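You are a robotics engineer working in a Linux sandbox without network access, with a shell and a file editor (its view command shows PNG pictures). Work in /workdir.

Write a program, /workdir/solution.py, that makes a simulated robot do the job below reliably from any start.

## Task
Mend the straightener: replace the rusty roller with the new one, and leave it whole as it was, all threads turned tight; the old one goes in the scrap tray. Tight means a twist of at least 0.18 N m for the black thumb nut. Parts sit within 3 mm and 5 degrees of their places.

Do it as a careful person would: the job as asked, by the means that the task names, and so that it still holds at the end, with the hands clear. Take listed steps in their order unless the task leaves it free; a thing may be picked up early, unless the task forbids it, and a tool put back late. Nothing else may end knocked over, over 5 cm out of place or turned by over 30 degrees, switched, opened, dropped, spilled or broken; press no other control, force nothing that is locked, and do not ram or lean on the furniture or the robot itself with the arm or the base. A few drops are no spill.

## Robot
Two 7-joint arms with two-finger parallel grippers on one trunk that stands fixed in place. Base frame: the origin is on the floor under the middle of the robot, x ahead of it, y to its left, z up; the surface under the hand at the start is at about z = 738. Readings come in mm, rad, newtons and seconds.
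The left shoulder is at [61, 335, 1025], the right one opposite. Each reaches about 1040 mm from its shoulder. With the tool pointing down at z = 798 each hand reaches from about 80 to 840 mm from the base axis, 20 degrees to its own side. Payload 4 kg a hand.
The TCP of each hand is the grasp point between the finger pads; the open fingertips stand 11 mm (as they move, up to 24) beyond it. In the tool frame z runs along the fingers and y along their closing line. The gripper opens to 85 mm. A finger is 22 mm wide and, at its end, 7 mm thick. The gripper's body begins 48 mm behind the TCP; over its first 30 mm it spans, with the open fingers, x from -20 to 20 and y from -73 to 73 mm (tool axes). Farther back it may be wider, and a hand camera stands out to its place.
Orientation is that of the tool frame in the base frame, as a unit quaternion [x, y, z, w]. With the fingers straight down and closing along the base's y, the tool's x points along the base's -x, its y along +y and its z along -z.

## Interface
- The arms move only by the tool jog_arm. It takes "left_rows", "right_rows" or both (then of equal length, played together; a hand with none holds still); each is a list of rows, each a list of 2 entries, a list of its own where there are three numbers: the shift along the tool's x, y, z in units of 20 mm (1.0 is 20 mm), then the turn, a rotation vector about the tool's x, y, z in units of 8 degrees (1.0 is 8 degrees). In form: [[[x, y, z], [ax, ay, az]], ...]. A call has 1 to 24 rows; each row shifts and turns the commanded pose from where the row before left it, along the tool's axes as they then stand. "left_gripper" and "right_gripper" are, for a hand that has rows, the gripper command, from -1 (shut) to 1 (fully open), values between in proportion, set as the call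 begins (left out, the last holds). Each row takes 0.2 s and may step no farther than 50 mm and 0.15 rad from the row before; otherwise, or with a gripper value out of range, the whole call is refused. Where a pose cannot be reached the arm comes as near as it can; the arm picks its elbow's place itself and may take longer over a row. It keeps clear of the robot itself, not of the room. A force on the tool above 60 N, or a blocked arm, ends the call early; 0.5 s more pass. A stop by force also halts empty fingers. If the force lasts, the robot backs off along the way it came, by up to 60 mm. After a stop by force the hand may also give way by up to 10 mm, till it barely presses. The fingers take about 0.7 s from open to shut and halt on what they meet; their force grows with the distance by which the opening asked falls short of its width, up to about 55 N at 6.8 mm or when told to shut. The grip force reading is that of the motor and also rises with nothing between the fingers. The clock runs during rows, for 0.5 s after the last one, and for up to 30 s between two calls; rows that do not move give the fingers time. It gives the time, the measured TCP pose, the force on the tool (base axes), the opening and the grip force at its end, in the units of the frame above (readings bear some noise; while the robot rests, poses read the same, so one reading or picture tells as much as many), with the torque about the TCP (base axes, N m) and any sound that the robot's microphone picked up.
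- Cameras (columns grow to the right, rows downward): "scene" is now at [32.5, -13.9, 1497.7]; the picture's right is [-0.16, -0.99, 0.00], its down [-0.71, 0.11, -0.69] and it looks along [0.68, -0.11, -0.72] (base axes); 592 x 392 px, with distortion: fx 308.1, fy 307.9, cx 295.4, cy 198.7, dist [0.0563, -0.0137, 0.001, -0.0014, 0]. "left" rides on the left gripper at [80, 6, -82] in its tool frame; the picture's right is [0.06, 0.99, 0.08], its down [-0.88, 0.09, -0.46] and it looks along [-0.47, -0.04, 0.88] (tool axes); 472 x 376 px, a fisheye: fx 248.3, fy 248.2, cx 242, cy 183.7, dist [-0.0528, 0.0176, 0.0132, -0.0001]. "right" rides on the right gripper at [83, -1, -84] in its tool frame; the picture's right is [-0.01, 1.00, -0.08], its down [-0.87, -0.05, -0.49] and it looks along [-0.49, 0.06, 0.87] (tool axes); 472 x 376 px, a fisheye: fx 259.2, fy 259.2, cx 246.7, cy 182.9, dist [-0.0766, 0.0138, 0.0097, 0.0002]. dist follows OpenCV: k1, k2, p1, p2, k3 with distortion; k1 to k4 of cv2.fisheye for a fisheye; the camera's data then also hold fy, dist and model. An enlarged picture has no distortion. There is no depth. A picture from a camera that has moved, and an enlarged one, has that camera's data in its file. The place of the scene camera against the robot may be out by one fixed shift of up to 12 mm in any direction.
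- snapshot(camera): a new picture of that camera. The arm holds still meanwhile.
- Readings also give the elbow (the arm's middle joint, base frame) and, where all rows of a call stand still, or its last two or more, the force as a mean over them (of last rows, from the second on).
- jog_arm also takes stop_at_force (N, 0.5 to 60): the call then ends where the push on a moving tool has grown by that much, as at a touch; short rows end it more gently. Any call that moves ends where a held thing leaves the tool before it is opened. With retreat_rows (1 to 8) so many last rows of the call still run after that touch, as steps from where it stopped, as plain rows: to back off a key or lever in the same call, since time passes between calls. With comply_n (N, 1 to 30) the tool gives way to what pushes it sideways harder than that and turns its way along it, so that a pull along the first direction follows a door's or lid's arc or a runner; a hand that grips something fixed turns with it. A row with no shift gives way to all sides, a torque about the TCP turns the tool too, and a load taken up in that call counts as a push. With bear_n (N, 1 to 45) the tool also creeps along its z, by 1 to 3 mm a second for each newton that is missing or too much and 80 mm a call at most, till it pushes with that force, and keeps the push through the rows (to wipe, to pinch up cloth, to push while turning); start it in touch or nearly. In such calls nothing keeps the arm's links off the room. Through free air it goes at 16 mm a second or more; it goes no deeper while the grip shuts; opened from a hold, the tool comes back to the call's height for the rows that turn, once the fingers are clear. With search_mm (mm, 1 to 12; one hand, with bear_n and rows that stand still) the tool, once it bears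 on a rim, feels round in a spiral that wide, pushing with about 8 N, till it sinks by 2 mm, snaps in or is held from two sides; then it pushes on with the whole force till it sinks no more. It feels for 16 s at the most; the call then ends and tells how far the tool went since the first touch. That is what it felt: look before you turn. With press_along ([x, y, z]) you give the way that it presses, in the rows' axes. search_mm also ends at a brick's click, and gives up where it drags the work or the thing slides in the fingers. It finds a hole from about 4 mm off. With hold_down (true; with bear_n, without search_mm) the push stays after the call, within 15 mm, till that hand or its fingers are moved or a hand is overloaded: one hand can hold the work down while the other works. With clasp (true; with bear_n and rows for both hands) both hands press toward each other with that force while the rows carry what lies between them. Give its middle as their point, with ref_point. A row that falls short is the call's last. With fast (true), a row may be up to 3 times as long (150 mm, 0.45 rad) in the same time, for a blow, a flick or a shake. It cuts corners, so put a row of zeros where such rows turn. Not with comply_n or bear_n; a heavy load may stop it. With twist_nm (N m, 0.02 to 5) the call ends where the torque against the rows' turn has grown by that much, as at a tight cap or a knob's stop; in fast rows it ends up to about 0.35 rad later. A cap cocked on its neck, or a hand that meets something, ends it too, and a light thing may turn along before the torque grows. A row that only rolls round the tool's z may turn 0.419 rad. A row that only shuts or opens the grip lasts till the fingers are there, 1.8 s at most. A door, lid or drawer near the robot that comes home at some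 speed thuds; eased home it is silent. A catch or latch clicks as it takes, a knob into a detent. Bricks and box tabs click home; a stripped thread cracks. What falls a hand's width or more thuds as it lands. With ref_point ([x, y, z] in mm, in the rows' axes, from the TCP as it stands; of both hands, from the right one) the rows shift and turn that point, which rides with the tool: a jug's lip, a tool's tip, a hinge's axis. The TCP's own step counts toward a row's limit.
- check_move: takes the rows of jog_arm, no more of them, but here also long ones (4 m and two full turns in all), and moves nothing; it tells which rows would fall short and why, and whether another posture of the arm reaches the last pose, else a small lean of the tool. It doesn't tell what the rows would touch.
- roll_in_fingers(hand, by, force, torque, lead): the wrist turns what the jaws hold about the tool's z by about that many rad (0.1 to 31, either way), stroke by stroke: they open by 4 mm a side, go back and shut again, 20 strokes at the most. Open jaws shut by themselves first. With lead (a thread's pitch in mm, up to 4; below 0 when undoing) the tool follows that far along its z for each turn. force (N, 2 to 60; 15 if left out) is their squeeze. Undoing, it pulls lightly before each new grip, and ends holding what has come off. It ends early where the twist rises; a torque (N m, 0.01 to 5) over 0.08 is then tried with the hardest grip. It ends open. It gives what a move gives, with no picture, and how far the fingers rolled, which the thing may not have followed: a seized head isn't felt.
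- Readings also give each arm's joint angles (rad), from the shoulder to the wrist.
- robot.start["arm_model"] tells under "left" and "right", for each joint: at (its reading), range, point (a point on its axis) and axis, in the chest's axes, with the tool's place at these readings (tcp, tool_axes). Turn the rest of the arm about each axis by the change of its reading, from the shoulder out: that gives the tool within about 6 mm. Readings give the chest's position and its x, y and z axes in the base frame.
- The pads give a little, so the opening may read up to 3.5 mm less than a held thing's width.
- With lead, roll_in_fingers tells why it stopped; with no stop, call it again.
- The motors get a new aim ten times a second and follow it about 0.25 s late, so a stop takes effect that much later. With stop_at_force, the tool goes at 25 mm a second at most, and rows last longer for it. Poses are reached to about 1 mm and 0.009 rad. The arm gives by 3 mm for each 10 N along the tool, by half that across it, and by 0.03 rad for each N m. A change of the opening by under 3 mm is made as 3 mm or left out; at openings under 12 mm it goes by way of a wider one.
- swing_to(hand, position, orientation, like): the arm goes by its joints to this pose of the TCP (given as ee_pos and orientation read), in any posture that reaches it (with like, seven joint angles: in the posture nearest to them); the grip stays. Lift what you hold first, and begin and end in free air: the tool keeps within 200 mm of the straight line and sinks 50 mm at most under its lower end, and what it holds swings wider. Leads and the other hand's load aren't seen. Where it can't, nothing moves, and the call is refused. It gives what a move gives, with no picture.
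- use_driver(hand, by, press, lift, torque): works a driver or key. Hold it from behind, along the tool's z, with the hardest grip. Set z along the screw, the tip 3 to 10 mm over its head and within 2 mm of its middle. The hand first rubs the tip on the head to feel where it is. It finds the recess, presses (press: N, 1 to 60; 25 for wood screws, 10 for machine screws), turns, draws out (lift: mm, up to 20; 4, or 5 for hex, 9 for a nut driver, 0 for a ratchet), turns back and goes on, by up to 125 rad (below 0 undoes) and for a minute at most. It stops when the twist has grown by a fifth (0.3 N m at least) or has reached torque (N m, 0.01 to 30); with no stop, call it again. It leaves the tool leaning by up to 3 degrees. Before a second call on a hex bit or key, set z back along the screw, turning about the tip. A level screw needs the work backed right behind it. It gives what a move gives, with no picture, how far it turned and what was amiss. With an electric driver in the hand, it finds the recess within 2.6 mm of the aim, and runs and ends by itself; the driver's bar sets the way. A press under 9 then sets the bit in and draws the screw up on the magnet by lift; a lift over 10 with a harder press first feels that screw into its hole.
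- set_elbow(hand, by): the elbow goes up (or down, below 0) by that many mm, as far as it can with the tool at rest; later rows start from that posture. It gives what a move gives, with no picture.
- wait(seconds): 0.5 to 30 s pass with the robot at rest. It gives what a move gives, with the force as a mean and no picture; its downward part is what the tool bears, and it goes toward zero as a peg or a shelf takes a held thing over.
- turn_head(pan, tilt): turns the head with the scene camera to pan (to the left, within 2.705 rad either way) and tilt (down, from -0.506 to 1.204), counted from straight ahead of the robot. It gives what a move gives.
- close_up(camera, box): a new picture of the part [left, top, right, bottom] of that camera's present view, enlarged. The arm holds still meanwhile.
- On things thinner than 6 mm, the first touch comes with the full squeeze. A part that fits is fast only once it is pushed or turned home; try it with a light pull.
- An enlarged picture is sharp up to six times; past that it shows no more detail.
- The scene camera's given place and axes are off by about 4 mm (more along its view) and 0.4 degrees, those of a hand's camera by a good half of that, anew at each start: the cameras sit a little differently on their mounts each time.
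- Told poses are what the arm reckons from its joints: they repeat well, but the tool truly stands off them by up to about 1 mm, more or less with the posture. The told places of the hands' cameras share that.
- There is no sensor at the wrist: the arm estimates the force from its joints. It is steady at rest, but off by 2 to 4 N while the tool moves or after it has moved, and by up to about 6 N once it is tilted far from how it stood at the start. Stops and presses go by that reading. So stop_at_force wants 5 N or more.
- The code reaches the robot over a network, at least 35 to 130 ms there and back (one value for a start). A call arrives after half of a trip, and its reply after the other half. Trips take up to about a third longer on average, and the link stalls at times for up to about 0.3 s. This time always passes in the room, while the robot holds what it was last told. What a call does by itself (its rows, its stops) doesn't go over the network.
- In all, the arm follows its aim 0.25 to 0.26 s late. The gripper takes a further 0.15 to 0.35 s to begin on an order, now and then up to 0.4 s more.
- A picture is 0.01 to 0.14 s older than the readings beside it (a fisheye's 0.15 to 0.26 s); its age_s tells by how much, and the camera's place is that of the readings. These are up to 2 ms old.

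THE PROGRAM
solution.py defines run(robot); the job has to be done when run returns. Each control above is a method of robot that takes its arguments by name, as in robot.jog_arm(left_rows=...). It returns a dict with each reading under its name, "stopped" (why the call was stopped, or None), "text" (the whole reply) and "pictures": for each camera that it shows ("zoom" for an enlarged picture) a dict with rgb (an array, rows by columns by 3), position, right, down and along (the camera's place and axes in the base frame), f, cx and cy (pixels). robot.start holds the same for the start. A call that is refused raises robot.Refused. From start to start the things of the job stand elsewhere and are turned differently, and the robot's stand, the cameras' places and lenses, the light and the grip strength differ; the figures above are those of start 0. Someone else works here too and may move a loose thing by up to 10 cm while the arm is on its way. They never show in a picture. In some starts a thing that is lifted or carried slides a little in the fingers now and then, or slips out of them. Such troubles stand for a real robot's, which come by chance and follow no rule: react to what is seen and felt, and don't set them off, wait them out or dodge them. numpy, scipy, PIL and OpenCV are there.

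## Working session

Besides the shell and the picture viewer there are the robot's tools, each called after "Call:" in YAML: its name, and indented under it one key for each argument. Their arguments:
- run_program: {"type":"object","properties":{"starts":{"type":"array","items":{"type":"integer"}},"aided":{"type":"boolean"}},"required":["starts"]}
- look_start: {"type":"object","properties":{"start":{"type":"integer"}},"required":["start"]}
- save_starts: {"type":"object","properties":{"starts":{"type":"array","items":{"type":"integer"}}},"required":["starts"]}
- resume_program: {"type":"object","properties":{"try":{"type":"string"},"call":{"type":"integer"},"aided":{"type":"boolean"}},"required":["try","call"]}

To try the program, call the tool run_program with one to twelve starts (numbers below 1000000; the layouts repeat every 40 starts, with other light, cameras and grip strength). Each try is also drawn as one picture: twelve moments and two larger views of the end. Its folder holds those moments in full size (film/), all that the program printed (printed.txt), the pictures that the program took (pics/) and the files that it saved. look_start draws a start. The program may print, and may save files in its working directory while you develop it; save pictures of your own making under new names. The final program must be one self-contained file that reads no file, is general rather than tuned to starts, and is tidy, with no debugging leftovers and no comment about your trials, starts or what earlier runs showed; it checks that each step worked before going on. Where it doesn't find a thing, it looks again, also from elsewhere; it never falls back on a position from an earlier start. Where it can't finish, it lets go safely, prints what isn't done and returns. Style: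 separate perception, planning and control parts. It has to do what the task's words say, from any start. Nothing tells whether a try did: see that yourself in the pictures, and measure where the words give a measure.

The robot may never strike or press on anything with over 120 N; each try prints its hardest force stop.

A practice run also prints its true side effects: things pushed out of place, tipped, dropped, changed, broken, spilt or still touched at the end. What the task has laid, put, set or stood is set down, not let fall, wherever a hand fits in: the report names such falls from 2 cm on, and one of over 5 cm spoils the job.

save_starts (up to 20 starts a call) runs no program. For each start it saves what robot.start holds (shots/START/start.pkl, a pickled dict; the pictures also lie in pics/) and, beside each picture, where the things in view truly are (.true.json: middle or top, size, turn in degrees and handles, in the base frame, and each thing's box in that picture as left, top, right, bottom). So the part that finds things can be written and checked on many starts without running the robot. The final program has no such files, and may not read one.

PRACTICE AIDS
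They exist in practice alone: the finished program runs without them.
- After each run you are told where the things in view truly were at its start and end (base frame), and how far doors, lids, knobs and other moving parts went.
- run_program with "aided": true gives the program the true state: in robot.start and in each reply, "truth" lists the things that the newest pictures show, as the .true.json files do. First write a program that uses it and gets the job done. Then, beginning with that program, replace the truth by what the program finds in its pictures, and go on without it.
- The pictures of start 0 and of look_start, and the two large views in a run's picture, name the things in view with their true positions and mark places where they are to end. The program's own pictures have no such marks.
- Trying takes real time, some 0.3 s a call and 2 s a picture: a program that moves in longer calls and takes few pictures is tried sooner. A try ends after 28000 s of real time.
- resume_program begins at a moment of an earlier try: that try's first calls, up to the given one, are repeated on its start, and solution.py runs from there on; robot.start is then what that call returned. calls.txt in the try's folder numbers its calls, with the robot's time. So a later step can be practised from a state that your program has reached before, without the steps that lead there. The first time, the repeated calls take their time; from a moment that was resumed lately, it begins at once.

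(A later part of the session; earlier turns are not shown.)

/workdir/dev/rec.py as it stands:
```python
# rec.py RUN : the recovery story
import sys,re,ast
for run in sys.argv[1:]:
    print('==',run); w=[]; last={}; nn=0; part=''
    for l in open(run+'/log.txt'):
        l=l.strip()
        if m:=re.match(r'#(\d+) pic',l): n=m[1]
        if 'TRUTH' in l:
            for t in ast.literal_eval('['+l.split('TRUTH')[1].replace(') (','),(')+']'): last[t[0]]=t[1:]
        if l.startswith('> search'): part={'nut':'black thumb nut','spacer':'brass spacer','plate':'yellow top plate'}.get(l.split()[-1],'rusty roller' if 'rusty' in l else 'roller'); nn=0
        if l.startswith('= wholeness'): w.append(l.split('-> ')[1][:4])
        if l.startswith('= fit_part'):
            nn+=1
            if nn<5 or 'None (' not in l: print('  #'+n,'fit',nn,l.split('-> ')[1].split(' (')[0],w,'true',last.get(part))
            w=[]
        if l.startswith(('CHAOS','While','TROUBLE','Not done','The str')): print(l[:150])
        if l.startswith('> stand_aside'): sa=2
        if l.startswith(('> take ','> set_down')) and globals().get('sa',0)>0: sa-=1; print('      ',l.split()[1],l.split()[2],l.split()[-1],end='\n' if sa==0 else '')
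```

```bash
cd /workdir && for s in 0 2 3 4 5 6 7 9 10; do dev/py dev/rec.py runs/024_start$s | cut -c1-200 | grep -v "dropped$"; done
```

```text
== runs/024_start0
  #31 fit 1 [1.00,P([ 671.96 -329.2   736.89],None)] [] true ((693.0, -224.0, 775.0), -102.0, 0)
CHAOS drop first thumb nut at 0.10 [688. -85. 850.]
  #105 fit 1 [0.37,P([658.21 -58.25 754.06],None,tilt 180 to -180)] ['0.37', '0.40'] true ((674.0, -249.0, 813.0), 63.0, 0)
       take right S(144,-35)       set_down right S(-64,60)
While trying to take the first thumb nut off: stopped in row 5 (right hand): the held thing left the tool; the commanded pose is now the measured one
  #130 fit 1 [0.40,P([616.3  -88.89 754.06],None,tilt 180 to -180)] ['0.40', '0.46'] true ((615.0, -90.0, 746.0), -48.0, 180)
       take right S(88,-35)       set_down right S(-64,60)
  #156 fit 1 [0.29,P([ 541.07 -141.11  751.89],None,tilt 102 to -66)] ['0.36', '0.29'] true ((544.0, -151.0, 750.0), -154.0, 90)
  #162 fit 2 [0.30,P([ 541.04 -141.1   752.04],None,tilt 102 to -66)] ['0.38', '0.30'] true ((544.0, -151.0, 750.0), -154.0, 90)
  #168 fit 3 [0.34,P([ 674.74 -247.84  805.71],None)] ['0.34', '0.47'] true ((544.0, -151.0, 750.0), -154.0, 90)
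  #174 fit 4 None ['0.47', '0.00'] true ((544.0, -151.0, 750.0), -154.0, 90)
       take right S(114,60)       set_down right S(17,-35)
  #200 fit 1 [0.42,P([ 464.19 -202.68  736.89],None)] ['0.48', '0.42'] true ((463.0, -203.0, 746.0), 152.0, 0)
CHAOS drop second thumb nut at 0.45 [ 546. -228.  851.]
  #271 fit 1 [0.44,P([ 545.53 -224.75  742.36],None,tilt 50 to 126)] ['0.51', '0.44'] true ((541.0, -220.0, 748.0), 19.0, 47)
       take right S(-54,20)       set_down right S(21,-30)
  #295 fit 1 [0.42,P([ 390.59 -201.74  736.89],None)] ['0.47', '0.42'] true ((390.0, -203.0, 746.0), 88.0, 0)
CHAOS drop top plate at 0.62 [ 616. -152.  850.]
  #325 fit 1 [1.00,P([ 616.87 -151.8   736.89],-103.13)] [] true ((616.0, -153.0, 743.0), -103.0, 0)
       take right S(77,15)       set_down right S(78,15)
  #350 fit 1 [1.00,P([ 568.52 -116.43  736.89],-102.7)] [] true ((568.0, -118.0, 743.0), -103.0, 0)
CHAOS drop spacer at 0.95 [503. -77. 850.]
  #383 fit 1 [0.31,P([530.63 -61.57 745.23],None,tilt 76 to -150)] ['0.34', '0.31'] true ((527.0, -64.0, 746.0), -60.0, 90)
  #389 fit 2 None ['-0.0', '0.09'] true ((527.0, -64.0, 746.0), -60.0, 90)
  #395 fit 3 None ['0.17', '-0.0'] true ((527.0, -64.0, 746.0), -60.0, 90)
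  #401 fit 4 None ['0.03', '0.14'] true ((527.0, -64.0, 746.0), -60.0, 90)
       take right S(30,0)       set_down right S(-90,0)
  #423 fit 1 [0.33,P([ 434.47 -143.07  745.47],None,tilt 88 to 90)] ['0.33', '0.50'] true ((434.0, -139.0, 746.0), 180.0, 90)
  #429 fit 2 None ['0.01', '-0.0'] true ((434.0, -139.0, 746.0), 180.0, 90)
  #435 fit 3 [0.27,P([ 434.31 -142.76  745.46],None,tilt 87 to 90)] ['0.27', '0.49'] true ((434.0, -139.0, 746.0), 180.0, 90)
  #441 fit 4 None ['0.02', '0.11'] true ((434.0, -139.0, 746.0), 180.0, 90)
       take right S(90,-35)       set_down right S(-57,53)
  #467 fit 1 None ['0.03', '0.12'] true ((494.0, -98.0, 743.0), 18.0, 0)
  #473 fit 2 [1.00,P([494.09 -97.55 736.89],None)] [] true ((494.0, -98.0, 743.0), 18.0, 0)
CHAOS drop rusty roller at 0.37 [758. -40. 956.]
  #519 fit 1 [0.45,P([671.41  33.14 751.19],None,tilt 88 to -143)] ['0.45', '0.61'] true ((666.0, 28.0, 752.0), -53.0, 90)
  #528 fit 1 [0.44,P([671.44  33.04 751.19],None,tilt 88 to -143)] ['0.44', '0.59'] true ((666.0, 28.0, 752.0), -53.0, 90)
       take right S(37,0)       set_down right S(-90,0)
  #550 fit 1 [0.62,P([ 418.82 -128.1   751.2 ],None,tilt 90 to 89)] ['0.65', '0.62'] true ((418.0, -122.0, 752.0), 180.0, 90)
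       take right S(89,-35)       set_down right S(-33,55)
While trying to put the rusty roller in the scrap tray: stopped in row 10 (right hand): the held thing left the tool; the commanded pose is now the me
  #579 fit 1 [1.00,P([474.63   5.71 736.89],None)] [] true ((475.0, 5.0, 745.0), 41.0, 0)
While trying to put the new roller on: stopped in row 3 (right hand): the held thing left the tool; the commanded pose is now the measured one
  #630 fit 1 [1.00,P([ 720.94 -356.54  736.89],None)] [] true ((721.0, -356.0, 745.0), -144.0, 180)
CHAOS drop new roller at 0.37 [ 719. -269.  850.]
  #659 fit 1 [1.00,P([ 737.17 -268.81  736.89],None)] [] true ((737.0, -269.0, 745.0), -107.0, 180)
The straightener is mended.
== runs/024_start2
  #31 fit 1 [1.00,P([ 814.   -248.41  732.3 ],None)] [] true ((707.0, -173.0, 769.0), -81.0, 0)
CHAOS drop first thumb nut at 0.59 [549. -61. 845.]
  #111 fit 1 [0.47,P([549.37 -61.56 732.3 ],None)] ['0.49', '0.47'] true ((550.0, -62.0, 741.0), -38.0, 0)
CHAOS drop spacer at 0.43 [ 608. -135.  845.]
  #217 fit 1 [1.00,P([ 613.86 -127.94  732.3 ],None)] [] true ((614.0, -128.0, 737.0), -82.0, 0)
CHAOS drop rusty roller at 0.48 [ 592. -135.  845.]
  #247 fit 1 [0.62,P([ 640.58 -105.25  746.46],None,tilt 87 to -160)] ['0.62', '0.65'] true ((635.0, -108.0, 746.0), -70.0, 90)
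  #256 fit 1 [0.58,P([ 640.56 -104.78  746.46],None,tilt 88 to -160)] ['0.58', '0.64'] true ((635.0, -108.0, 746.0), -70.0, 90)
       take right S(20,0)       set_down right S(90,0)
  #278 fit 1 [0.42,P([ 402.19 -249.12  746.48],None,tilt 90 to 90)] ['0.63', '0.42'] true ((402.0, -242.0, 746.0), 0.0, 90)
       take right S(90,-35)       set_down right S(-69,55)
While trying to put the rusty roller in the scrap tray: stopped in row 13 (right hand): the held thing left the tool; the commanded pose is now the me
  #303 fit 1 [1.00,P([ 405.74 -170.4   732.3 ],None)] [] true ((406.0, -171.0, 739.0), -163.0, 180)
While trying to put the rusty roller in the scrap tray: stopped in row 4 (left hand): the held thing left the tool; the commanded pose is now the meas
  #335 fit 1 [0.40,P([ 461.13 -104.56  746.48],None,tilt 90 to 110)] ['0.51', '0.40'] true ((459.0, -98.0, 746.0), -160.0, 90)
  #344 fit 1 [0.39,P([ 460.85 -104.56  746.48],None,tilt 90 to 110)] ['0.51', '0.39'] true ((459.0, -98.0, 746.0), -160.0, 90)
       take right S(110,-35)       set_down right S(-69,55)
  #370 fit 1 [1.00,P([468.22 -83.57 732.3 ],None)] [] true ((459.0, -98.0, 746.0), -160.0, 90)
CHAOS drop new roller at 0.14 [ 798. -231.  844.]
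  #423 fit 1 [1.00,P([ 801.74 -231.64  732.3 ],None)] [] true ((802.0, -232.0, 739.0), -135.0, 0)
While trying to put the top plate on: stopped in row 3 (right hand): the held thing left the tool; the commanded pose is now the measured one
While trying to put the top plate on: the top plate is not seen on its seat
  #500 fit 1 [1.00,P([ 578.45 -232.28  732.3 ],-81.45)] [] true ((579.0, -233.0, 737.0), -81.0, 0)
CHAOS drop top plate at 0.04 [ 582. -229.  846.]
While trying to put the top plate on: the top plate is not seen on its seat
While trying to put the top plate on: the top plate is not seen on its seat
  #544 fit 1 [1.00,P([ 581.37 -227.85  732.3 ],-81.51)] [] true ((582.0, -228.0, 737.0), -81.0, 0)
While trying to put the top plate on: stopped in row 3 (right hand): the held thing left the tool; the commanded pose is now the measured one
  #570 fit 1 [1.00,P([ 582.14 -229.28  732.3 ],-81.25)] [] true ((582.0, -230.0, 737.0), -81.0, 0)
CHAOS drop second thumb nut at 0.93 [ 684. -206.  845.]
  #700 fit 1 [0.41,P([ 685.75 -203.72  798.68],None)] ['0.41', '0.56'] true ((686.0, -204.0, 807.0), 169.0, 7)
       take right S(11,0)       set_down right S(16,0)
  #722 fit 1 [0.42,P([ 487.15 -204.02  732.3 ],None)] ['0.42', '0.42'] true ((487.0, -204.0, 741.0), 174.0, 0)
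While trying to screw the second thumb nut tight: stopped in row 3 (right hand): the held thing left the tool; the commanded pose is now the measured 
  #748 fit 1 [0.41,P([ 487.42 -204.51  732.3 ],None)] ['0.44', '0.41'] true ((487.0, -205.0, 741.0), -175.0, 0)
The straightener is mended.
== runs/024_start3
  #32 fit 1 [1.00,P([ 644.66 -242.25  730.63],None)] [] true ((607.0, -198.0, 772.0), -97.0, 0)
CHAOS drop second thumb nut at 0.89 [ 399. -205.  852.]
  #177 fit 1 None ['0.15', '0.23'] true ((411.0, -192.0, 745.0), -46.0, 90)
  #183 fit 2 None ['0.14', '0.21'] true ((411.0, -192.0, 745.0), -46.0, 90)
  #189 fit 3 None ['0.00', '0.27'] true ((411.0, -192.0, 745.0), -46.0, 90)
  #195 fit 4 None ['0.28', '0.05'] true ((411.0, -192.0, 745.0), -46.0, 90)
  #204 fit 5 [0.28,P([ 404.03 -198.35  744.06],None,tilt 92 to 44)] ['0.46', '0.28'] true ((411.0, -192.0, 745.0), -46.0, 90)
  #210 fit 6 [0.24,P([ 639.44 -153.09  729.08],None,tilt 87 to 173)] ['0.24', '0.29'] true ((411.0, -192.0, 745.0), -46.0, 90)
       take right S(44,-35)       set_down right S(-47,29)
  #240 fit 1 [0.39,P([ 449.71 -201.36  730.63],None)] ['0.47', '0.39'] true ((449.0, -202.0, 741.0), -131.0, 0)
CHAOS drop top plate at 0.68 [525. -58. 852.]
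  #270 fit 1 [1.00,P([524.84 -56.75 730.63],-96.46)] [] true ((525.0, -57.0, 737.0), -97.0, 0)
CHAOS drop spacer at 0.68 [ 435. -149.  852.]
  #303 fit 1 [1.00,P([ 447.44 -144.97  730.63],None)] [] true ((448.0, -144.0, 737.0), -100.0, 0)
CHAOS drop rusty roller at 0.95 [ 376. -144.  852.]
  #334 fit 1 [1.00,P([ 381.23 -146.76  730.63],None)] [] true ((382.0, -146.0, 739.0), -97.0, 0)
CHAOS drop new roller at 0.96 [ 583. -170.  851.]
  #391 fit 1 [1.00,P([ 655.01 -166.33  730.63],None)] [] true ((607.0, -198.0, 772.0), -97.0, 0)
The straightener is mended.
== runs/024_start4
  #31 fit 1 None ['0.10', '0.12'] true ((720.0, -149.0, 771.0), -99.0, 0)
  #37 fit 2 None ['0.18', '0.01'] true ((720.0, -149.0, 771.0), -99.0, 0)
  #43 fit 3 None ['0.05', '0.38'] true ((720.0, -149.0, 771.0), -99.0, 0)
  #49 fit 4 None ['0.03', '0.09'] true ((720.0, -149.0, 771.0), -99.0, 0)
  #61 fit 5 [1.00,P([626.75 -54.22 734.18],None)] [] true ((720.0, -149.0, 771.0), -99.0, 0)
CHAOS drop first thumb nut at 0.62 [596.   7. 846.]
  #171 fit 1 [0.40,P([600.37  18.2  745.76],None,tilt 90 to 71)] ['0.40', '0.54'] true ((603.0, 26.0, 746.0), -19.0, 90)
       take right S(71,-10)       set_down right S(-81,53)
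  #197 fit 1 [0.45,P([ 489.63 -137.86  734.18],None)] ['0.45', '0.53'] true ((489.0, -138.0, 742.0), -148.0, 0)
CHAOS drop second thumb nut at 0.26 [ 654. -181.  846.]
  #268 fit 1 [0.49,P([ 489.53 -137.35  734.18],None)] ['0.49', '0.54'] true ((490.0, -14.0, 745.0), -47.0, 47)
  #274 fit 2 [0.46,P([484.3  -12.91 738.71],None,tilt 46 to -8)] ['0.46', '0.56'] true ((490.0, -14.0, 745.0), -47.0, 47)
       take right S(-8,-25)       set_down right S(-17,21)
  #298 fit 1 [0.49,P([ 415.15 -138.09  734.18],None)] ['0.50', '0.49'] true ((415.0, -138.0, 742.0), -46.0, 0)
CHAOS drop top plate at 0.91 [561.  20. 846.]
  #328 fit 1 [1.00,P([562.98  20.8  734.18],-99.71)] [] true ((563.0, 20.0, 739.0), -100.0, 0)
CHAOS drop spacer at 0.95 [489. -14. 846.]
  #361 fit 1 None ['0.04', '0.00'] true ((493.0, -9.0, 739.0), -93.0, 0)
  #367 fit 2 [1.00,P([493.15  -8.47 734.18],None)] [] true ((493.0, -9.0, 739.0), -93.0, 0)
CHAOS drop rusty roller at 0.93 [497.  58. 846.]
  #397 fit 1 [1.00,P([504.64  65.14 734.18],None)] [] true ((505.0, 65.0, 741.0), -95.0, 0)
The straightener is mended.
== runs/024_start5
  #31 fit 1 [1.00,P([ 539.17 -390.53  739.15],None)] [] true ((687.0, -253.0, 776.0), -99.0, 0)
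CHAOS drop first thumb nut at 0.42 [ 604. -107.  851.]
  #99 fit 1 [0.42,P([ 602.22 -103.37  739.15],None)] ['0.42', '0.43'] true ((601.0, -104.0, 748.0), -57.0, 0)
While trying to take the second thumb nut off: stopped in row 14 (right hand): the held thing left the tool; the commanded pose is now the measured on
  #180 fit 1 [0.39,P([ 463.98 -246.64  739.15],None)] ['0.42', '0.39'] true ((464.0, -247.0, 748.0), -153.0, 0)
CHAOS drop top plate at 0.97 [518. -80. 850.]
  #210 fit 1 [1.00,P([516.1  -79.94 739.15],-99.98)] [] true ((517.0, -80.0, 744.0), -100.0, 0)
CHAOS drop spacer at 0.53 [ 535. -206.  851.]
  #243 fit 1 None ['0.07', '0.04'] true ((545.0, -209.0, 744.0), -96.0, 0)
  #249 fit 2 None ['0.17', '0.16'] true ((545.0, -209.0, 744.0), -96.0, 0)
  #255 fit 3 None ['0.02', '0.14'] true ((545.0, -209.0, 744.0), -96.0, 0)
  #261 fit 4 None ['0.05', '0.01'] true ((545.0, -209.0, 744.0), -96.0, 0)
  #288 fit 8 [1.00,P([ 544.15 -208.85  739.15],None)] [] true ((545.0, -209.0, 744.0), -96.0, 0)
CHAOS drop rusty roller at 0.83 [ 461. -186.  851.]
  #318 fit 1 [1.00,P([ 478.09 -191.22  739.15],None)] [] true ((479.0, -192.0, 746.0), -97.0, 0)
While trying to put the rusty roller in the scrap tray: stopped in row 8 (left hand): the held thing left the tool; the commanded pose is now the meas
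  #351 fit 1 [1.00,P([618.39  -6.46 739.15],None)] [] true ((619.0, -7.0, 746.0), -71.0, 0)
CHAOS drop new roller at 0.00 [ 540. -391.  851.]
  #407 fit 1 [1.00,P([ 538.85 -390.09  739.15],None)] [] true ((539.0, -391.0, 746.0), 81.0, 0)
While trying to screw the second thumb nut tight: stopped in row 10 (right hand): the held thing left the tool; the commanded pose is now the measured
  #574 fit 1 [0.36,P([ 580.24 -264.95  739.15],None)] ['0.36', '0.42'] true ((580.0, -265.0, 748.0), -95.0, 0)
CHAOS drop second thumb nut at 0.86 [ 657. -277.  850.]
  #603 fit 1 [0.37,P([ 560.21 -235.42  755.92],None,tilt 180 to -180)] ['0.37', '0.42'] true ((580.0, -265.0, 748.0), -95.0, 0)
       take right S(56,-35)       set_down right S(-73,60)
  #629 fit 1 [0.34,P([ 489.69 -109.44  751.05],None,tilt 92 to -74)] ['0.34', '0.45'] true ((493.0, -118.0, 751.0), -164.0, 90)
       take right S(-74,-35)       set_down right S(-68,57)
  #655 fit 1 [0.41,P([ 487.1  -110.07  739.15],None)] ['0.43', '0.41'] true ((487.0, -111.0, 748.0), -83.0, 0)
While trying to screw the second thumb nut tight: stopped in row 8 (right hand): the held thing left the tool; the commanded pose is now the measured 
  #682 fit 1 [0.39,P([ 571.78 -186.7   739.15],None)] ['0.42', '0.39'] true ((571.0, -188.0, 748.0), -40.0, 0)
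The straightener is mended.
== runs/024_start6
  #33 fit 1 [1.00,P([765.66 -28.81 744.89],None)] [] true ((766.0, -29.0, 752.0), 105.0, 0)
CHAOS drop spacer at 0.44 [585. -99. 864.]
  #267 fit 1 [0.41,P([584.71 -99.28 755.12],None)] ['0.41', '0.53'] true ((586.0, -99.0, 761.0), -77.0, 0)
       take right S(24,0)       set_down right S(18,0)
  #289 fit 1 [1.00,P([ 443.12 -209.05  744.89],None)] [] true ((443.0, -210.0, 750.0), -84.0, 0)
CHAOS drop rusty roller at 0.81 [ 512. -106.  863.]
  #319 fit 1 [1.00,P([ 522.42 -104.51  744.89],None)] [] true ((522.0, -105.0, 752.0), -79.0, 0)
While trying to put the top plate on: the fingers met something on the way down
  #410 fit 1 [1.00,P([580.58 -61.1  744.89],-76.82)] [] true ((581.0, -61.0, 750.0), -77.0, 0)
CHAOS drop first thumb nut at 0.85 [643.  30. 864.]
  #462 fit 1 [0.41,P([612.46  31.59 763.15],None,tilt 180 to -180)] ['0.41', '0.43'] true ((613.0, 32.0, 754.0), -54.0, 180)
       take right S(153,-35)       set_down right S(-63,60)
  #489 fit 1 [0.31,P([ 501.46 -105.06  760.43],None,tilt 100 to -64)] ['0.33', '0.31'] true ((506.0, -115.0, 757.0), 27.0, 90)
  #495 fit 2 [0.33,P([ 501.61 -105.1   760.66],None,tilt 101 to -65)] ['0.33', '0.33'] true ((506.0, -115.0, 757.0), 27.0, 90)
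  #501 fit 3 None ['0.25', '0.03'] true ((506.0, -115.0, 757.0), 27.0, 90)
       take right S(115,60)       set_down right S(22,-35)
  #527 fit 1 [0.29,P([ 421.6  -179.35  744.89],None)] ['0.29', '0.32'] true ((425.0, -180.0, 754.0), -129.0, 0)
  #533 fit 2 [0.36,P([ 425.37 -179.62  744.89],None)] ['0.36', '0.38'] true ((425.0, -180.0, 754.0), -129.0, 0)
The straightener is mended.
== runs/024_start7
  #30 fit 1 [0.39,P([ 733.08 -314.28  800.99],None,tilt 85 to 179)] ['0.41', '0.39'] true ((616.0, -208.0, 779.0), -97.0, 0)
  #36 fit 2 [0.28,P([ 733.02 -303.27  795.85],None,tilt 85 to 179)] ['0.28', '0.35'] true ((616.0, -208.0, 779.0), -97.0, 0)
  #42 fit 3 None ['0.00', '0.08'] true ((616.0, -208.0, 779.0), -97.0, 0)
  #48 fit 4 None ['0.19', '0.01'] true ((616.0, -208.0, 779.0), -97.0, 0)
  #60 fit 5 [1.00,P([524.05 -97.82 737.89],None)] [] true ((616.0, -208.0, 779.0), -97.0, 0)
CHAOS drop first thumb nut at 0.10 [600. -54. 862.]
  #146 fit 1 [0.23,P([541.28 -83.96 750.97],None,tilt 89 to 103)] ['0.23', '0.41'] true ((539.0, -74.0, 751.0), 12.0, 90)
  #152 fit 2 None ['0.03', '0.00'] true ((539.0, -74.0, 751.0), 12.0, 90)
  #158 fit 3 None ['0.14', '0.09'] true ((539.0, -74.0, 751.0), 12.0, 90)
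  #164 fit 4 None ['0.28', '0.06'] true ((539.0, -74.0, 751.0), 12.0, 90)
  #182 fit 1 [0.36,P([541.06 -54.97 757.16],None,tilt 180 to -180)] ['0.36', '0.40'] true ((541.0, -54.0, 747.0), 71.0, 180)
       take right S(100,-35)       set_down right S(-49,32)
  #206 fit 1 [0.44,P([ 454.78 -205.28  751.32],None,tilt 91 to -49)] ['0.44', '0.55'] true ((461.0, -212.0, 751.0), -138.0, 90)
       take right S(131,30)       set_down right S(20,-34)
  #230 fit 1 [0.41,P([ 383.68 -211.97  737.89],None)] ['0.47', '0.41'] true ((383.0, -211.0, 747.0), 37.0, 0)
CHAOS drop second thumb nut at 0.23 [ 547. -250.  861.]
  #319 fit 1 [0.38,P([ 488.25 -242.39  757.16],None,tilt 180 to -180)] ['0.38', '0.41'] true ((488.0, -241.0, 747.0), 3.0, 180)
       take right S(-28,-35)While trying to take the second thumb nut off: the second thumb nut is not in the fingers
  #340 fit 1 [0.35,P([ 524.55 -194.33  757.16],None,tilt 180 to -180)] ['0.35', '0.38'] true ((524.0, -193.0, 747.0), -1.0, 180)
       take right S(111,-35)       set_down right S(-49,32)
  #364 fit 1 [0.39,P([ 450.21 -208.77  751.27],None,tilt 91 to -53)] ['0.39', '0.52'] true ((456.0, -216.0, 750.0), -143.0, 90)
       take right S(127,30)       set_down right S(25,-33)
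  #388 fit 1 [0.42,P([ 309.63 -212.94  737.89],None)] ['0.45', '0.42'] true ((309.0, -212.0, 747.0), 162.0, 0)
CHAOS drop top plate at 0.83 [469. -48. 862.]
  #419 fit 1 [1.00,P([468.99 -48.32 737.89],-96.31)] [] true ((469.0, -47.0, 743.0), -96.0, 0)
CHAOS drop rusty roller at 0.50 [475.  27. 862.]
  #480 fit 1 [0.50,P([480.23  16.61 749.01],None)] ['0.58', '0.50'] true ((480.0, 18.0, 757.0), -37.0, 0)
  #489 fit 1 [0.51,P([480.24  16.75 748.92],None)] ['0.59', '0.51'] true ((480.0, 18.0, 757.0), -37.0, 0)
       take right S(40,-5)       set_down right S(9,-5)
  #511 fit 1 [1.00,P([ 338.82 -286.9   737.89],None)] [] true ((338.0, -286.0, 745.0), -67.0, 0)
While trying to put the rusty roller in the scrap tray: the left hand did not get to its goal
While trying to put the rusty roller in the scrap tray: the left hand did not get to its goal
  #543 fit 1 [1.00,P([ 338.58 -287.2   737.89],None)] [] true ((338.0, -286.0, 745.0), -67.0, 0)
While trying to put the rusty roller in the scrap tray: the left hand did not get to its goal
  #569 fit 1 [1.00,P([ 338.79 -287.01  737.89],None)] [] true ((338.0, -286.0, 745.0), -67.0, 0)
While trying to put the rusty roller in the scrap tray: the left hand did not get to its goal
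  #596 fit 1 [1.00,P([ 338.71 -287.02  737.89],None)] [] true ((338.0, -286.0, 745.0), -67.0, 0)
While trying to put the rusty roller in the scrap tray: the left hand did not get to its goal
While trying to put the rusty roller in the scrap tray: the left hand did not get to its goal
Not done: put the rusty roller in the scrap tray; put the new roller on; put the spacer on; put the top plate on; screw the first thumb nut tight; scr
== runs/024_start9
  #32 fit 1 [1.00,P([ 607.43 -468.22  740.83],None)] [] true ((654.0, -199.0, 784.0), -99.0, 0)
CHAOS drop top plate at 0.54 [ 572. -186.  865.]
  #190 fit 1 [1.00,P([ 559.97 -184.63  740.83],-101.39)] [] true ((560.0, -185.0, 747.0), -102.0, 0)
  #211 fit 1 [1.00,P([ 520.62 -172.91  740.83],-99.42)] [] true ((521.0, -173.0, 747.0), -100.0, 0)
       take right S(77,0)       set_down right S(22,0)
CHAOS drop rusty roller at 0.06 [ 640. -237.  866.]
  #255 fit 1 [0.49,P([ 776.17 -245.63  756.88],None,tilt 82 to -96)] ['0.50', '0.49'] true ((776.0, -252.0, 758.0), 175.0, 90)
  #264 fit 1 [0.44,P([ 775.08 -259.67  757.05],None,tilt 90 to 85)] ['0.51', '0.44'] true ((776.0, -252.0, 758.0), 175.0, 90)
       take right S(115,-15)While trying to put the rusty roller in the scrap tray: the right hand did not get to its goal
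  #276 fit 1 None ['0.55', '0.18'] true ((776.0, -252.0, 758.0), 175.0, 90)
  #285 fit 2 None ['0.50', '0.12'] true ((776.0, -252.0, 758.0), 175.0, 90)
  #294 fit 3 None ['0.11', '0.11'] true ((776.0, -252.0, 758.0), 175.0, 90)
  #309 fit 4 [0.39,P([ 776.4  -245.98  756.84],None,tilt 81 to -97)] ['0.49', '0.39'] true ((776.0, -252.0, 758.0), 175.0, 90)
       take right S(83,50)While trying to put the rusty roller in the scrap tray: the fingers met something on the way down
  #328 fit 1 None ['0.19', '0.36'] true ((776.0, -252.0, 758.0), 175.0, 90)
  #337 fit 2 None ['0.50', '0.14'] true ((776.0, -252.0, 758.0), 175.0, 90)
  #346 fit 3 None ['0.07', '0.15'] true ((776.0, -252.0, 758.0), 175.0, 90)
  #361 fit 4 [0.24,P([ 775.14 -256.78  756.75],None,tilt 79 to 87)] ['0.24', '0.35'] true ((776.0, -252.0, 758.0), 175.0, 90)
  #370 fit 1 None ['0.52', '0.18'] true ((776.0, -252.0, 758.0), 175.0, 90)
  #379 fit 2 None ['0.07', '0.19'] true ((776.0, -252.0, 758.0), 175.0, 90)
  #385 fit 3 None ['0.49', '0.12'] true ((776.0, -252.0, 758.0), 175.0, 90)
  #394 fit 4 None ['0.08', '0.06'] true ((776.0, -252.0, 758.0), 175.0, 90)
  #409 fit 5 [0.40,P([ 776.15 -245.85  756.84],None,tilt 81 to -97)] ['0.49', '0.40'] true ((776.0, -252.0, 758.0), 175.0, 90)
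       take right S(83,50)While trying to put the rusty roller in the scrap tray: the fingers met something on the way down
  #428 fit 1 None ['0.54', '0.19'] true ((776.0, -252.0, 758.0), 175.0, 90)
  #437 fit 2 [0.25,P([ 774.89 -243.46  768.53],None,tilt 79 to -95)] ['0.52', '0.25'] true ((776.0, -252.0, 758.0), 175.0, 90)
  #446 fit 1 None ['0.54', '0.18'] true ((776.0, -252.0, 758.0), 175.0, 90)
  #455 fit 2 None ['0.50', '0.13'] true ((776.0, -252.0, 758.0), 175.0, 90)
  #473 fit 3 None ['0.19', '0.38'] true ((776.0, -252.0, 758.0), 175.0, 90)
  #489 fit 4 None ['0.01', '0.08'] true ((776.0, -252.0, 758.0), 175.0, 90)
While trying to put the rusty roller in the scrap tray: the rusty roller is not seen
  #555 fit 1 None ['0.54', '0.16'] true ((776.0, -252.0, 758.0), 175.0, 90)
  #564 fit 2 None ['0.20', '0.39'] true ((776.0, -252.0, 758.0), 175.0, 90)
  #573 fit 3 None ['0.06', '0.12'] true ((776.0, -252.0, 758.0), 175.0, 90)
  #588 fit 4 None ['0.47', '0.15'] true ((776.0, -252.0, 758.0), 175.0, 90)
  #594 fit 5 [0.21,P([ 775.05 -256.96  756.76],None,tilt 79 to 86)] ['0.21', '0.35'] true ((776.0, -252.0, 758.0), 175.0, 90)
       take right S(116,-15)       set_down right S(120,-15)
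  #626 fit 1 [0.39,P([ 335.53 -257.26  757.05],None,tilt 90 to 89)] ['0.58', '0.39'] true ((336.0, -249.0, 758.0), -2.0, 90)
       take right S(89,-35)       set_down right S(-36,55)
  #652 fit 1 [1.00,P([469.46   2.03 740.83],None)] [] true ((469.0, 2.0, 749.0), -38.0, 180)
CHAOS drop new roller at 0.14 [ 613. -438.  865.]
  #706 fit 1 [1.00,P([ 618.21 -442.32  740.83],None)] [] true ((619.0, -443.0, 749.0), -177.0, 0)
CHAOS drop first thumb nut at 0.94 [ 640. -103.  866.]
  #801 fit 1 [0.44,P([517.53 -76.56 760.3 ],None,tilt 180 to -180)] ['0.44', '0.46'] true ((518.0, -76.0, 751.0), -58.0, 180)
       take right S(89,-35)       set_down right S(-62,32)
  #825 fit 1 [0.29,P([ 403.53 -172.9   757.93],None,tilt 102 to -67)] ['0.40', '0.29'] true ((409.0, -183.0, 755.0), -154.0, 90)
  #831 fit 2 [0.31,P([ 403.66 -172.74  757.94],None,tilt 102 to -67)] ['0.38', '0.31'] true ((409.0, -183.0, 755.0), -154.0, 90)
  #837 fit 3 None ['0.02', '0.27'] true ((409.0, -183.0, 755.0), -154.0, 90)
       take right S(-67,-35)       set_down right S(-62,32)
  #861 fit 1 [0.44,P([ 412.71 -181.93  740.83],None)] ['0.52', '0.44'] true ((413.0, -182.0, 751.0), -76.0, 0)
CHAOS drop second thumb nut at 0.62 [ 543. -275.  866.]
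  #967 fit 1 [0.43,P([ 546.26 -274.65  740.83],None)] ['0.48', '0.43'] true ((546.0, -275.0, 751.0), -157.0, 0)
The straightener is mended.
== runs/024_start10
  #32 fit 1 [1.00,P([ 642.25 -231.24  733.51],None)] [] true ((709.0, -74.0, 773.0), -94.0, 0)
While trying to take the first thumb nut off: stopped in row 13 (right hand): the held thing left the tool; the commanded pose is now the measured one
  #137 fit 1 [0.36,P([517.89  51.94 751.5 ],None,tilt 180 to -180)] ['0.36', '0.40'] true ((519.0, 52.0, 743.0), -66.0, 180)
       take right S(-20,-35)       set_down right S(-63,60)
While trying to take the first thumb nut off: stopped in row 5 (right hand): the held thing left the tool; the commanded pose is now the measured one
  #160 fit 1 [0.45,P([576.11  14.76 746.08],None,tilt 91 to -36)] ['0.45', '0.51'] true ((584.0, 10.0, 746.0), -126.0, 90)
       take right S(144,30)       set_down right S(24,-34)
  #184 fit 1 [0.39,P([ 474.87 -145.07  733.51],None)] ['0.39', '0.43'] true ((475.0, -145.0, 743.0), 69.0, 0)
CHAOS drop spacer at 0.36 [ 628. -110.  851.]
  #272 fit 1 [1.00,P([ 628.41 -105.25  733.51],None)] [] true ((629.0, -105.0, 739.0), -97.0, 0)
CHAOS drop rusty roller at 0.62 [562. -94. 851.]
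  #302 fit 1 [0.49,P([560.9  -92.68 744.19],None)] ['0.59', '0.49'] true ((562.0, -93.0, 752.0), -116.0, 0)
  #311 fit 1 [0.49,P([561.18 -92.69 745.36],None)] ['0.60', '0.49'] true ((562.0, -93.0, 752.0), -116.0, 0)
       take right S(25,0)While trying to put the rusty roller in the scrap tray: stopped in row 3 (right hand): the held thing left the tool; the commanded pose is now the mea
  #332 fit 1 [0.52,P([560.29 -90.68 744.66],None)] ['0.59', '0.52'] true ((561.0, -91.0, 752.0), -108.0, 0)
  #341 fit 1 [0.53,P([560.21 -90.72 744.15],None)] ['0.58', '0.53'] true ((561.0, -91.0, 752.0), -108.0, 0)
       take right S(26,0)       set_down right S(32,0)
  #363 fit 1 [1.00,P([474.01 -69.81 733.51],None)] [] true ((474.0, -70.0, 741.0), -102.0, 0)
CHAOS drop first thumb nut at 0.07 [ 489. -135.  851.]
  #483 fit 1 [0.41,P([ 492.72 -132.87  733.51],None)] ['0.41', '0.43'] true ((493.0, -133.0, 743.0), 69.0, 0)
The straightener is mended.
```

```bash
cd /workdir && grep -n "examine\|While\|> search\|stand_aside\|#51[0-9] \|#36[6-9] " runs/024_start1/log.txt | cut -c1-170 | sed -n 12,100p; sed -n 1,40p runs/024_start1/log.txt | grep -i "leaflet" | cut -c1-600
```

```text
286:While trying to take the second thumb nut off: dropped
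302:    > search second thumb nut
307:     > examine second thumb nut [536.87, -138.45, 755.03]
316:     = examine  -> [0.39,P([ 536.68 -138.5   746.55],None)] (5.5s)
395:While trying to take its spacer off: dropped
411:    > search spacer
416:     > examine spacer [545.47, -92.58, 751.45]
426:     = examine  -> [1.00,P([544.63 -92.55 746.55],None)] (0.1s)
455:While trying to put the rusty roller in the scrap tray: the right hand did not get to its goal
569:While trying to put the new roller on: dropped
585:    > search new roller
594:     > examine new roller [786.16, -318.77, 753.62]
607:     > examine new roller [492.69, -298.34, 823.49]
624:     > examine new roller [300.23, -62.82, 818.62]
645:     > examine new roller [250.74, 35.7, 759.82]
658:     > examine new roller [414.02, -123.3, 756.14]
675:     > examine new roller [625.74, -154.71, 754.53]
688:     > examine new roller [871.52, -60.83, 786.67]
690:      #366 pic right [247, 116, 325, 195] 
691:      #367 670s mv [ 749.3 -190.9 1096.7] S(18,30) e [ 0.2  0.1 -0.7] [-0.  -0.1  0. ] F [ 2.  0. -1.] Tz -0.07 w 10.1  
692:      #369 pic right [155, 116, 234, 195] 
701:     > examine new roller [832.8, -131.34, 759.67]
718:     > examine new roller [450.11, -462.49, 755.97]
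740:     > examine new roller [452.09, 247.35, 752.87]
762:     > examine new roller [774.64, -755.14, 815.25]
779:     > examine new roller [419.96, -725.79, 757.06]
801:While trying to put the new roller on: the new roller is not seen
812:    > search new roller
817:     > examine new roller [628.44, -153.56, 753.03]
834:     > examine new roller [785.87, -318.87, 753.62]
851:     > examine new roller [278.78, -46.75, 788.62]
868:     > examine new roller [645.34, 32.43, 754.88]
885:     > examine new roller [414.57, -120.23, 761.68]
902:     > examine new roller [631.48, -181.71, 752.98]
915:     > examine new roller [625.74, -154.57, 754.78]
928:     > examine new roller [831.92, -135.07, 753.08]
941:     > examine new roller [870.09, -62.06, 788.37]
962:     > examine new roller [292.92, -452.73, 820.35]
963:      #510 925s mv [ 343.7 -383.4 1138.6] S(-28,0) e [ 0.2  0.  -0. ] [-0.2  0.2 -0.4] F [ 0.7 -0.6 -0.6] Tz 0.16 w 10.1  
964:      #512 pic right [249, 116, 328, 195] 
965:      #513 928s mv [ 264.4 -533.8 1138.6] S(-28,0) e [ 0.  -0.9  0.1] [ 0.1  0.1 -0. ] F [0.4 0.8 0.4] Tz 0.12 w 10.1  
966:      #515 pic right [152, 115, 230, 194] 
975:     #516 933s mv [ 275. -360. 1045.] S(0,0) e [ 0.5 -0.2  0. ] [-0.5 -0.1 -0.1] F [-1.4 -1.8  1.2] Tz 0.0 w 10.1  
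976:     #518 938s mv [ 648.   324.8 1064.8] S(-1,0) e [-1.  -0.5 -0.6] [ 0.2 -0.3 -0. ] F [-2.1 -1.3  0.4] Tz 0.04 w 37.6  
980:     > examine new roller [454.87, 249.94, 759.11]
997:     > examine new roller [267.89, 200.04, 752.24]
1019:     > examine new roller [618.51, -744.87, 722.0]
1032:     > examine new roller [419.92, -725.79, 757.09]
1054:While trying to put the new roller on: the new roller is not seen
1065:    > search new roller
1074:     > examine new roller [492.42, -296.12, 822.63]
1091:     > examine new roller [278.81, -43.61, 788.62]
1108:     > examine new roller [645.07, 32.67, 755.51]
1125:     > examine new roller [413.92, -123.32, 756.46]
1142:     > examine new roller [625.83, -155.02, 754.02]
1155:     > examine new roller [827.13, -127.13, 789.53]
1168:     > examine new roller [872.02, -59.97, 787.43]
1185:     > examine new roller [451.54, -464.12, 760.23]
1216:     > examine new roller [775.2, -756.51, 814.06]
1233:     > examine new roller [420.02, -725.83, 757.15]
1255:While trying to put the new roller on: the new roller is not seen
1266:    > search new roller
1271:     > examine new roller [629.14, -152.64, 753.94]
1288:     > examine new roller [785.82, -319.14, 753.62]
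1305:     > examine new roller [257.96, -28.21, 756.62]
1322:     > examine new roller [645.02, 32.9, 756.22]
1339:     > examine new roller [250.5, 35.56, 759.11]
1352:     > examine new roller [413.76, -122.57, 756.26]
1365:     > examine new roller [301.97, 49.2, 823.8]
1382:     > examine new roller [832.09, -133.11, 757.01]
1395:     > examine new roller [625.82, -154.6, 754.42]
1408:     > examine new roller [632.58, -180.67, 755.25]
1421:     > examine new roller [871.21, -60.55, 787.79]
1447:     > examine new roller [451.79, 248.09, 754.14]
1473:     > examine new roller [618.43, -743.8, 720.7]
1486:     > examine new roller [578.22, -744.59, 858.0]
1499:     > examine new roller [421.25, -725.75, 757.35]
1521:While trying to put the new roller on: the new roller is not seen
1532:    > search new roller
1537:     > examine new roller [628.45, -153.32, 753.13]
1558:     > examine new roller [298.59, -54.62, 818.62]
1575:     > examine new roller [645.26, 32.6, 754.42]
1592:     > examine new roller [413.65, -122.73, 756.75]
1609:     > examine new roller [831.84, -132.19, 760.32]
1622:     > examine new roller [625.65, -154.16, 754.91]
1635:     > examine new roller [870.45, -60.57, 790.36]
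1648:     = examine  -> [0.25,P([886.21 -70.83 771.46],None,tilt 69 to -36)] (2.6s)
1651:   > stand_aside new roller 
1669:While trying to put the new roller on: the right hand did not get to its goal
  #7 pic right [115, 14, 369, 268] TRUTH ('roller', (653.0, -24.0, 785.0), -95.0, 0) ('brass spacer', (653.0, -24.0, 797.0), -95.0, 0) ('roller', (648.0, -76.0, 785.0), -95.0, 0) ('brass spacer', (648.0, -76.0, 797.0), -95.0, 0) ('roller', (644.0, -129.0, 785.0), -95.0, 0) ('brass spacer', (644.0, -129.0, 797.0), -95.0, 0) ('scrap tray', (652.0, 127.0, 761.0), -118.0, 0) ('leaflet', (902.0, -156.0, 889.0), -109.0, 0)
```

```bash
cd /workdir && cat dev/pic.py dev/mont.py dev/mod.py dev/ed.py; ls runs/024_start1/pics | head -5; ls runs/024_start1/film
```

```text
# pic.py RUN n...  -> file names of the pictures taken by shim calls #n
import re,sys,glob
def files(run):
    ns=[int(m[1]) for l in open(run+'/log.txt') if (m:=re.search(r'#(\d+) pic',l))]
    fs=sorted((f for f in glob.glob(run+'/pics/*.png') if '/000_' not in f),key=lambda f:int(f.split('/')[-1].split('_')[0]))
    return dict(zip(ns,fs))
if __name__=='__main__':
    d=files(sys.argv[1]); print(*[d[int(n)] for n in sys.argv[2:]])
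import sys,cv2,numpy as np
out,cols,size=sys.argv[1],int(sys.argv[2]),int(sys.argv[3])
ims=[]
for f in sys.argv[4:]:
    im=cv2.imread(f); k=size/max(im.shape[:2]); im=cv2.resize(im,None,fx=k,fy=k,interpolation=cv2.INTER_AREA if k<1 else cv2.INTER_CUBIC)
    p=f.split('/'); cv2.putText(im,(p[-3].split('_')[-1]+' ' if len(p)>2 else '')+p[-1][:-4],(3,14),0,0.45,(0,255,0),1); ims.append(im)
h=max(i.shape[0] for i in ims); w=max(i.shape[1] for i in ims)
M=np.zeros((h*((len(ims)+cols-1)//cols),w*cols,3),np.uint8)
for i,im in enumerate(ims): M[i//cols*h:i//cols*h+im.shape[0],i%cols*w:i%cols*w+im.shape[1]]=im
cv2.imwrite('/workdir/pics/'+out+'.png',M)
import glob,sys,types
sys.path.insert(0,'/workdir/dev')
M=types.ModuleType('M'); sys.modules['M']=M
exec(compile(''.join(open(f).read() for f in sorted(glob.glob('/workdir/src/*.py'))),'/workdir/solution.py','exec'),M.__dict__)
class Ed:
    def __init__(s,n):
        import glob; s.f=glob.glob(f'/workdir/src/{n}_*.py')[0] if len(n)==1 else n; s.t=open(s.f).read()
    def rep(s,a,b,count=1):
        assert s.t.count(a)>=1 and (count==0 or s.t.count(a)==count),(s.t.count(a),a); s.t=s.t.replace(a,b); return s.w()
    def cut(s,a,b,new=''):
        i=s.t.index(a); j=s.t.index(b,i) if b else len(s.t); s.t=s.t[:i]+new+s.t[j:]; return s.w()
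    def w(s): open(s.f,'w').write(s.t); return s
000_left.json
000_left.png
000_right.json
000_right.png
000_scene.json
00_0s.png
01_42s.png
02_92s.png
03_151s.png
04_237s.png
05_363s.png
06_559s.png
07_695s.png
08_858s.png
09_1059s.png
10_1304s.png
11_1604s.png
```

```bash
cd /workdir && sed -n 955,975p runs/024_start1/log.txt | cut -c1-200; grep -n "pic right \[16[0-9], [56]" runs/024_start1/log.txt | cut -c1-60 | sed -n 4,24p
```

```text
     #506 pic right [146, 52, 335, 241] 
      = find_rings view roller [635.38, -475.05, 760.69] 170.00 -> [] (0.2s)
     = find_part view roller [635.38, -475.05, 746.55] 170.00 -> [] (0.2s)
     #507 919s mv [ 447.1 -479.6 1064.8] S(-21,0) e [ 0.2 -0.4 -0.1] [0.  0.  0.1] F [ 0.9 -1.  -0.9] Tz -0.09 w 10.1  
     #509 pic right [144, 53, 333, 242] 
      = find_rings view roller [435.38, -475.05, 760.69] 170.00 -> [] (0.2s)
     = find_part view roller [435.38, -475.05, 746.55] 170.00 -> [] (0.2s)
     > examine new roller [292.92, -452.73, 820.35]
      #510 925s mv [ 343.7 -383.4 1138.6] S(-28,0) e [ 0.2  0.  -0. ] [-0.2  0.2 -0.4] F [ 0.7 -0.6 -0.6] Tz 0.16 w 10.1  
      #512 pic right [249, 116, 328, 195] 
      #513 928s mv [ 264.4 -533.8 1138.6] S(-28,0) e [ 0.  -0.9  0.1] [ 0.1  0.1 -0. ] F [0.4 0.8 0.4] Tz 0.12 w 10.1  
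      #515 pic right [152, 115, 230, 194] 
        = find_rings view roller [292.92, -452.73, 760.69] 20 -> [] (0.0s)
       = find_part view roller [292.92, -452.73, 746.55] 20 -> [] (0.0s)
        = find_rings view roller [292.92, -452.73, 760.69] 20 -> [] (0.0s)
       = find_part view roller [292.92, -452.73, 746.55] 20 -> [] (0.0s)
        = wholeness -> 0.29
        = wholeness -> 0.41
       = fit_ring [view,view] roller [292.92, -452.73, 820.35] 746.55 -> [0.29,[293.74, -458.37, 748.31],[0.63, -0.78, 0.01]] (2.3s)
      = fit_part [view,view] roller [292.92, -452.73, 820.35] 746.55 -> [0.29,P([ 289.31 -452.85  748.26],None,tilt 90 to -51)] (2.4s)
     #516 933s mv [ 275. -360. 1045.] S(0,0) e [ 0.5 -0.2  0. ] [-0.5 -0.1 -0.1] F [-1.4 -1.8  1.2] Tz 0.0 w 10.1  
```

```bash
cd /workdir && grep -n "435.38, -475.05, 746.55" -B3 runs/024_start1/log.txt | grep pic | cut -c1-50; dev/py dev/mont.py m1 3 420 $(dev/py dev/pic.py runs/024_start1 509 512 515 366 369 381)
```

```text
732-     #387 pic right [144, 53, 333, 241] 
959-     #509 pic right [144, 53, 333, 242] 
1199-     #637 pic right [144, 52, 333, 241] 
1439-     #765 pic right [144, 52, 333, 241] 
```

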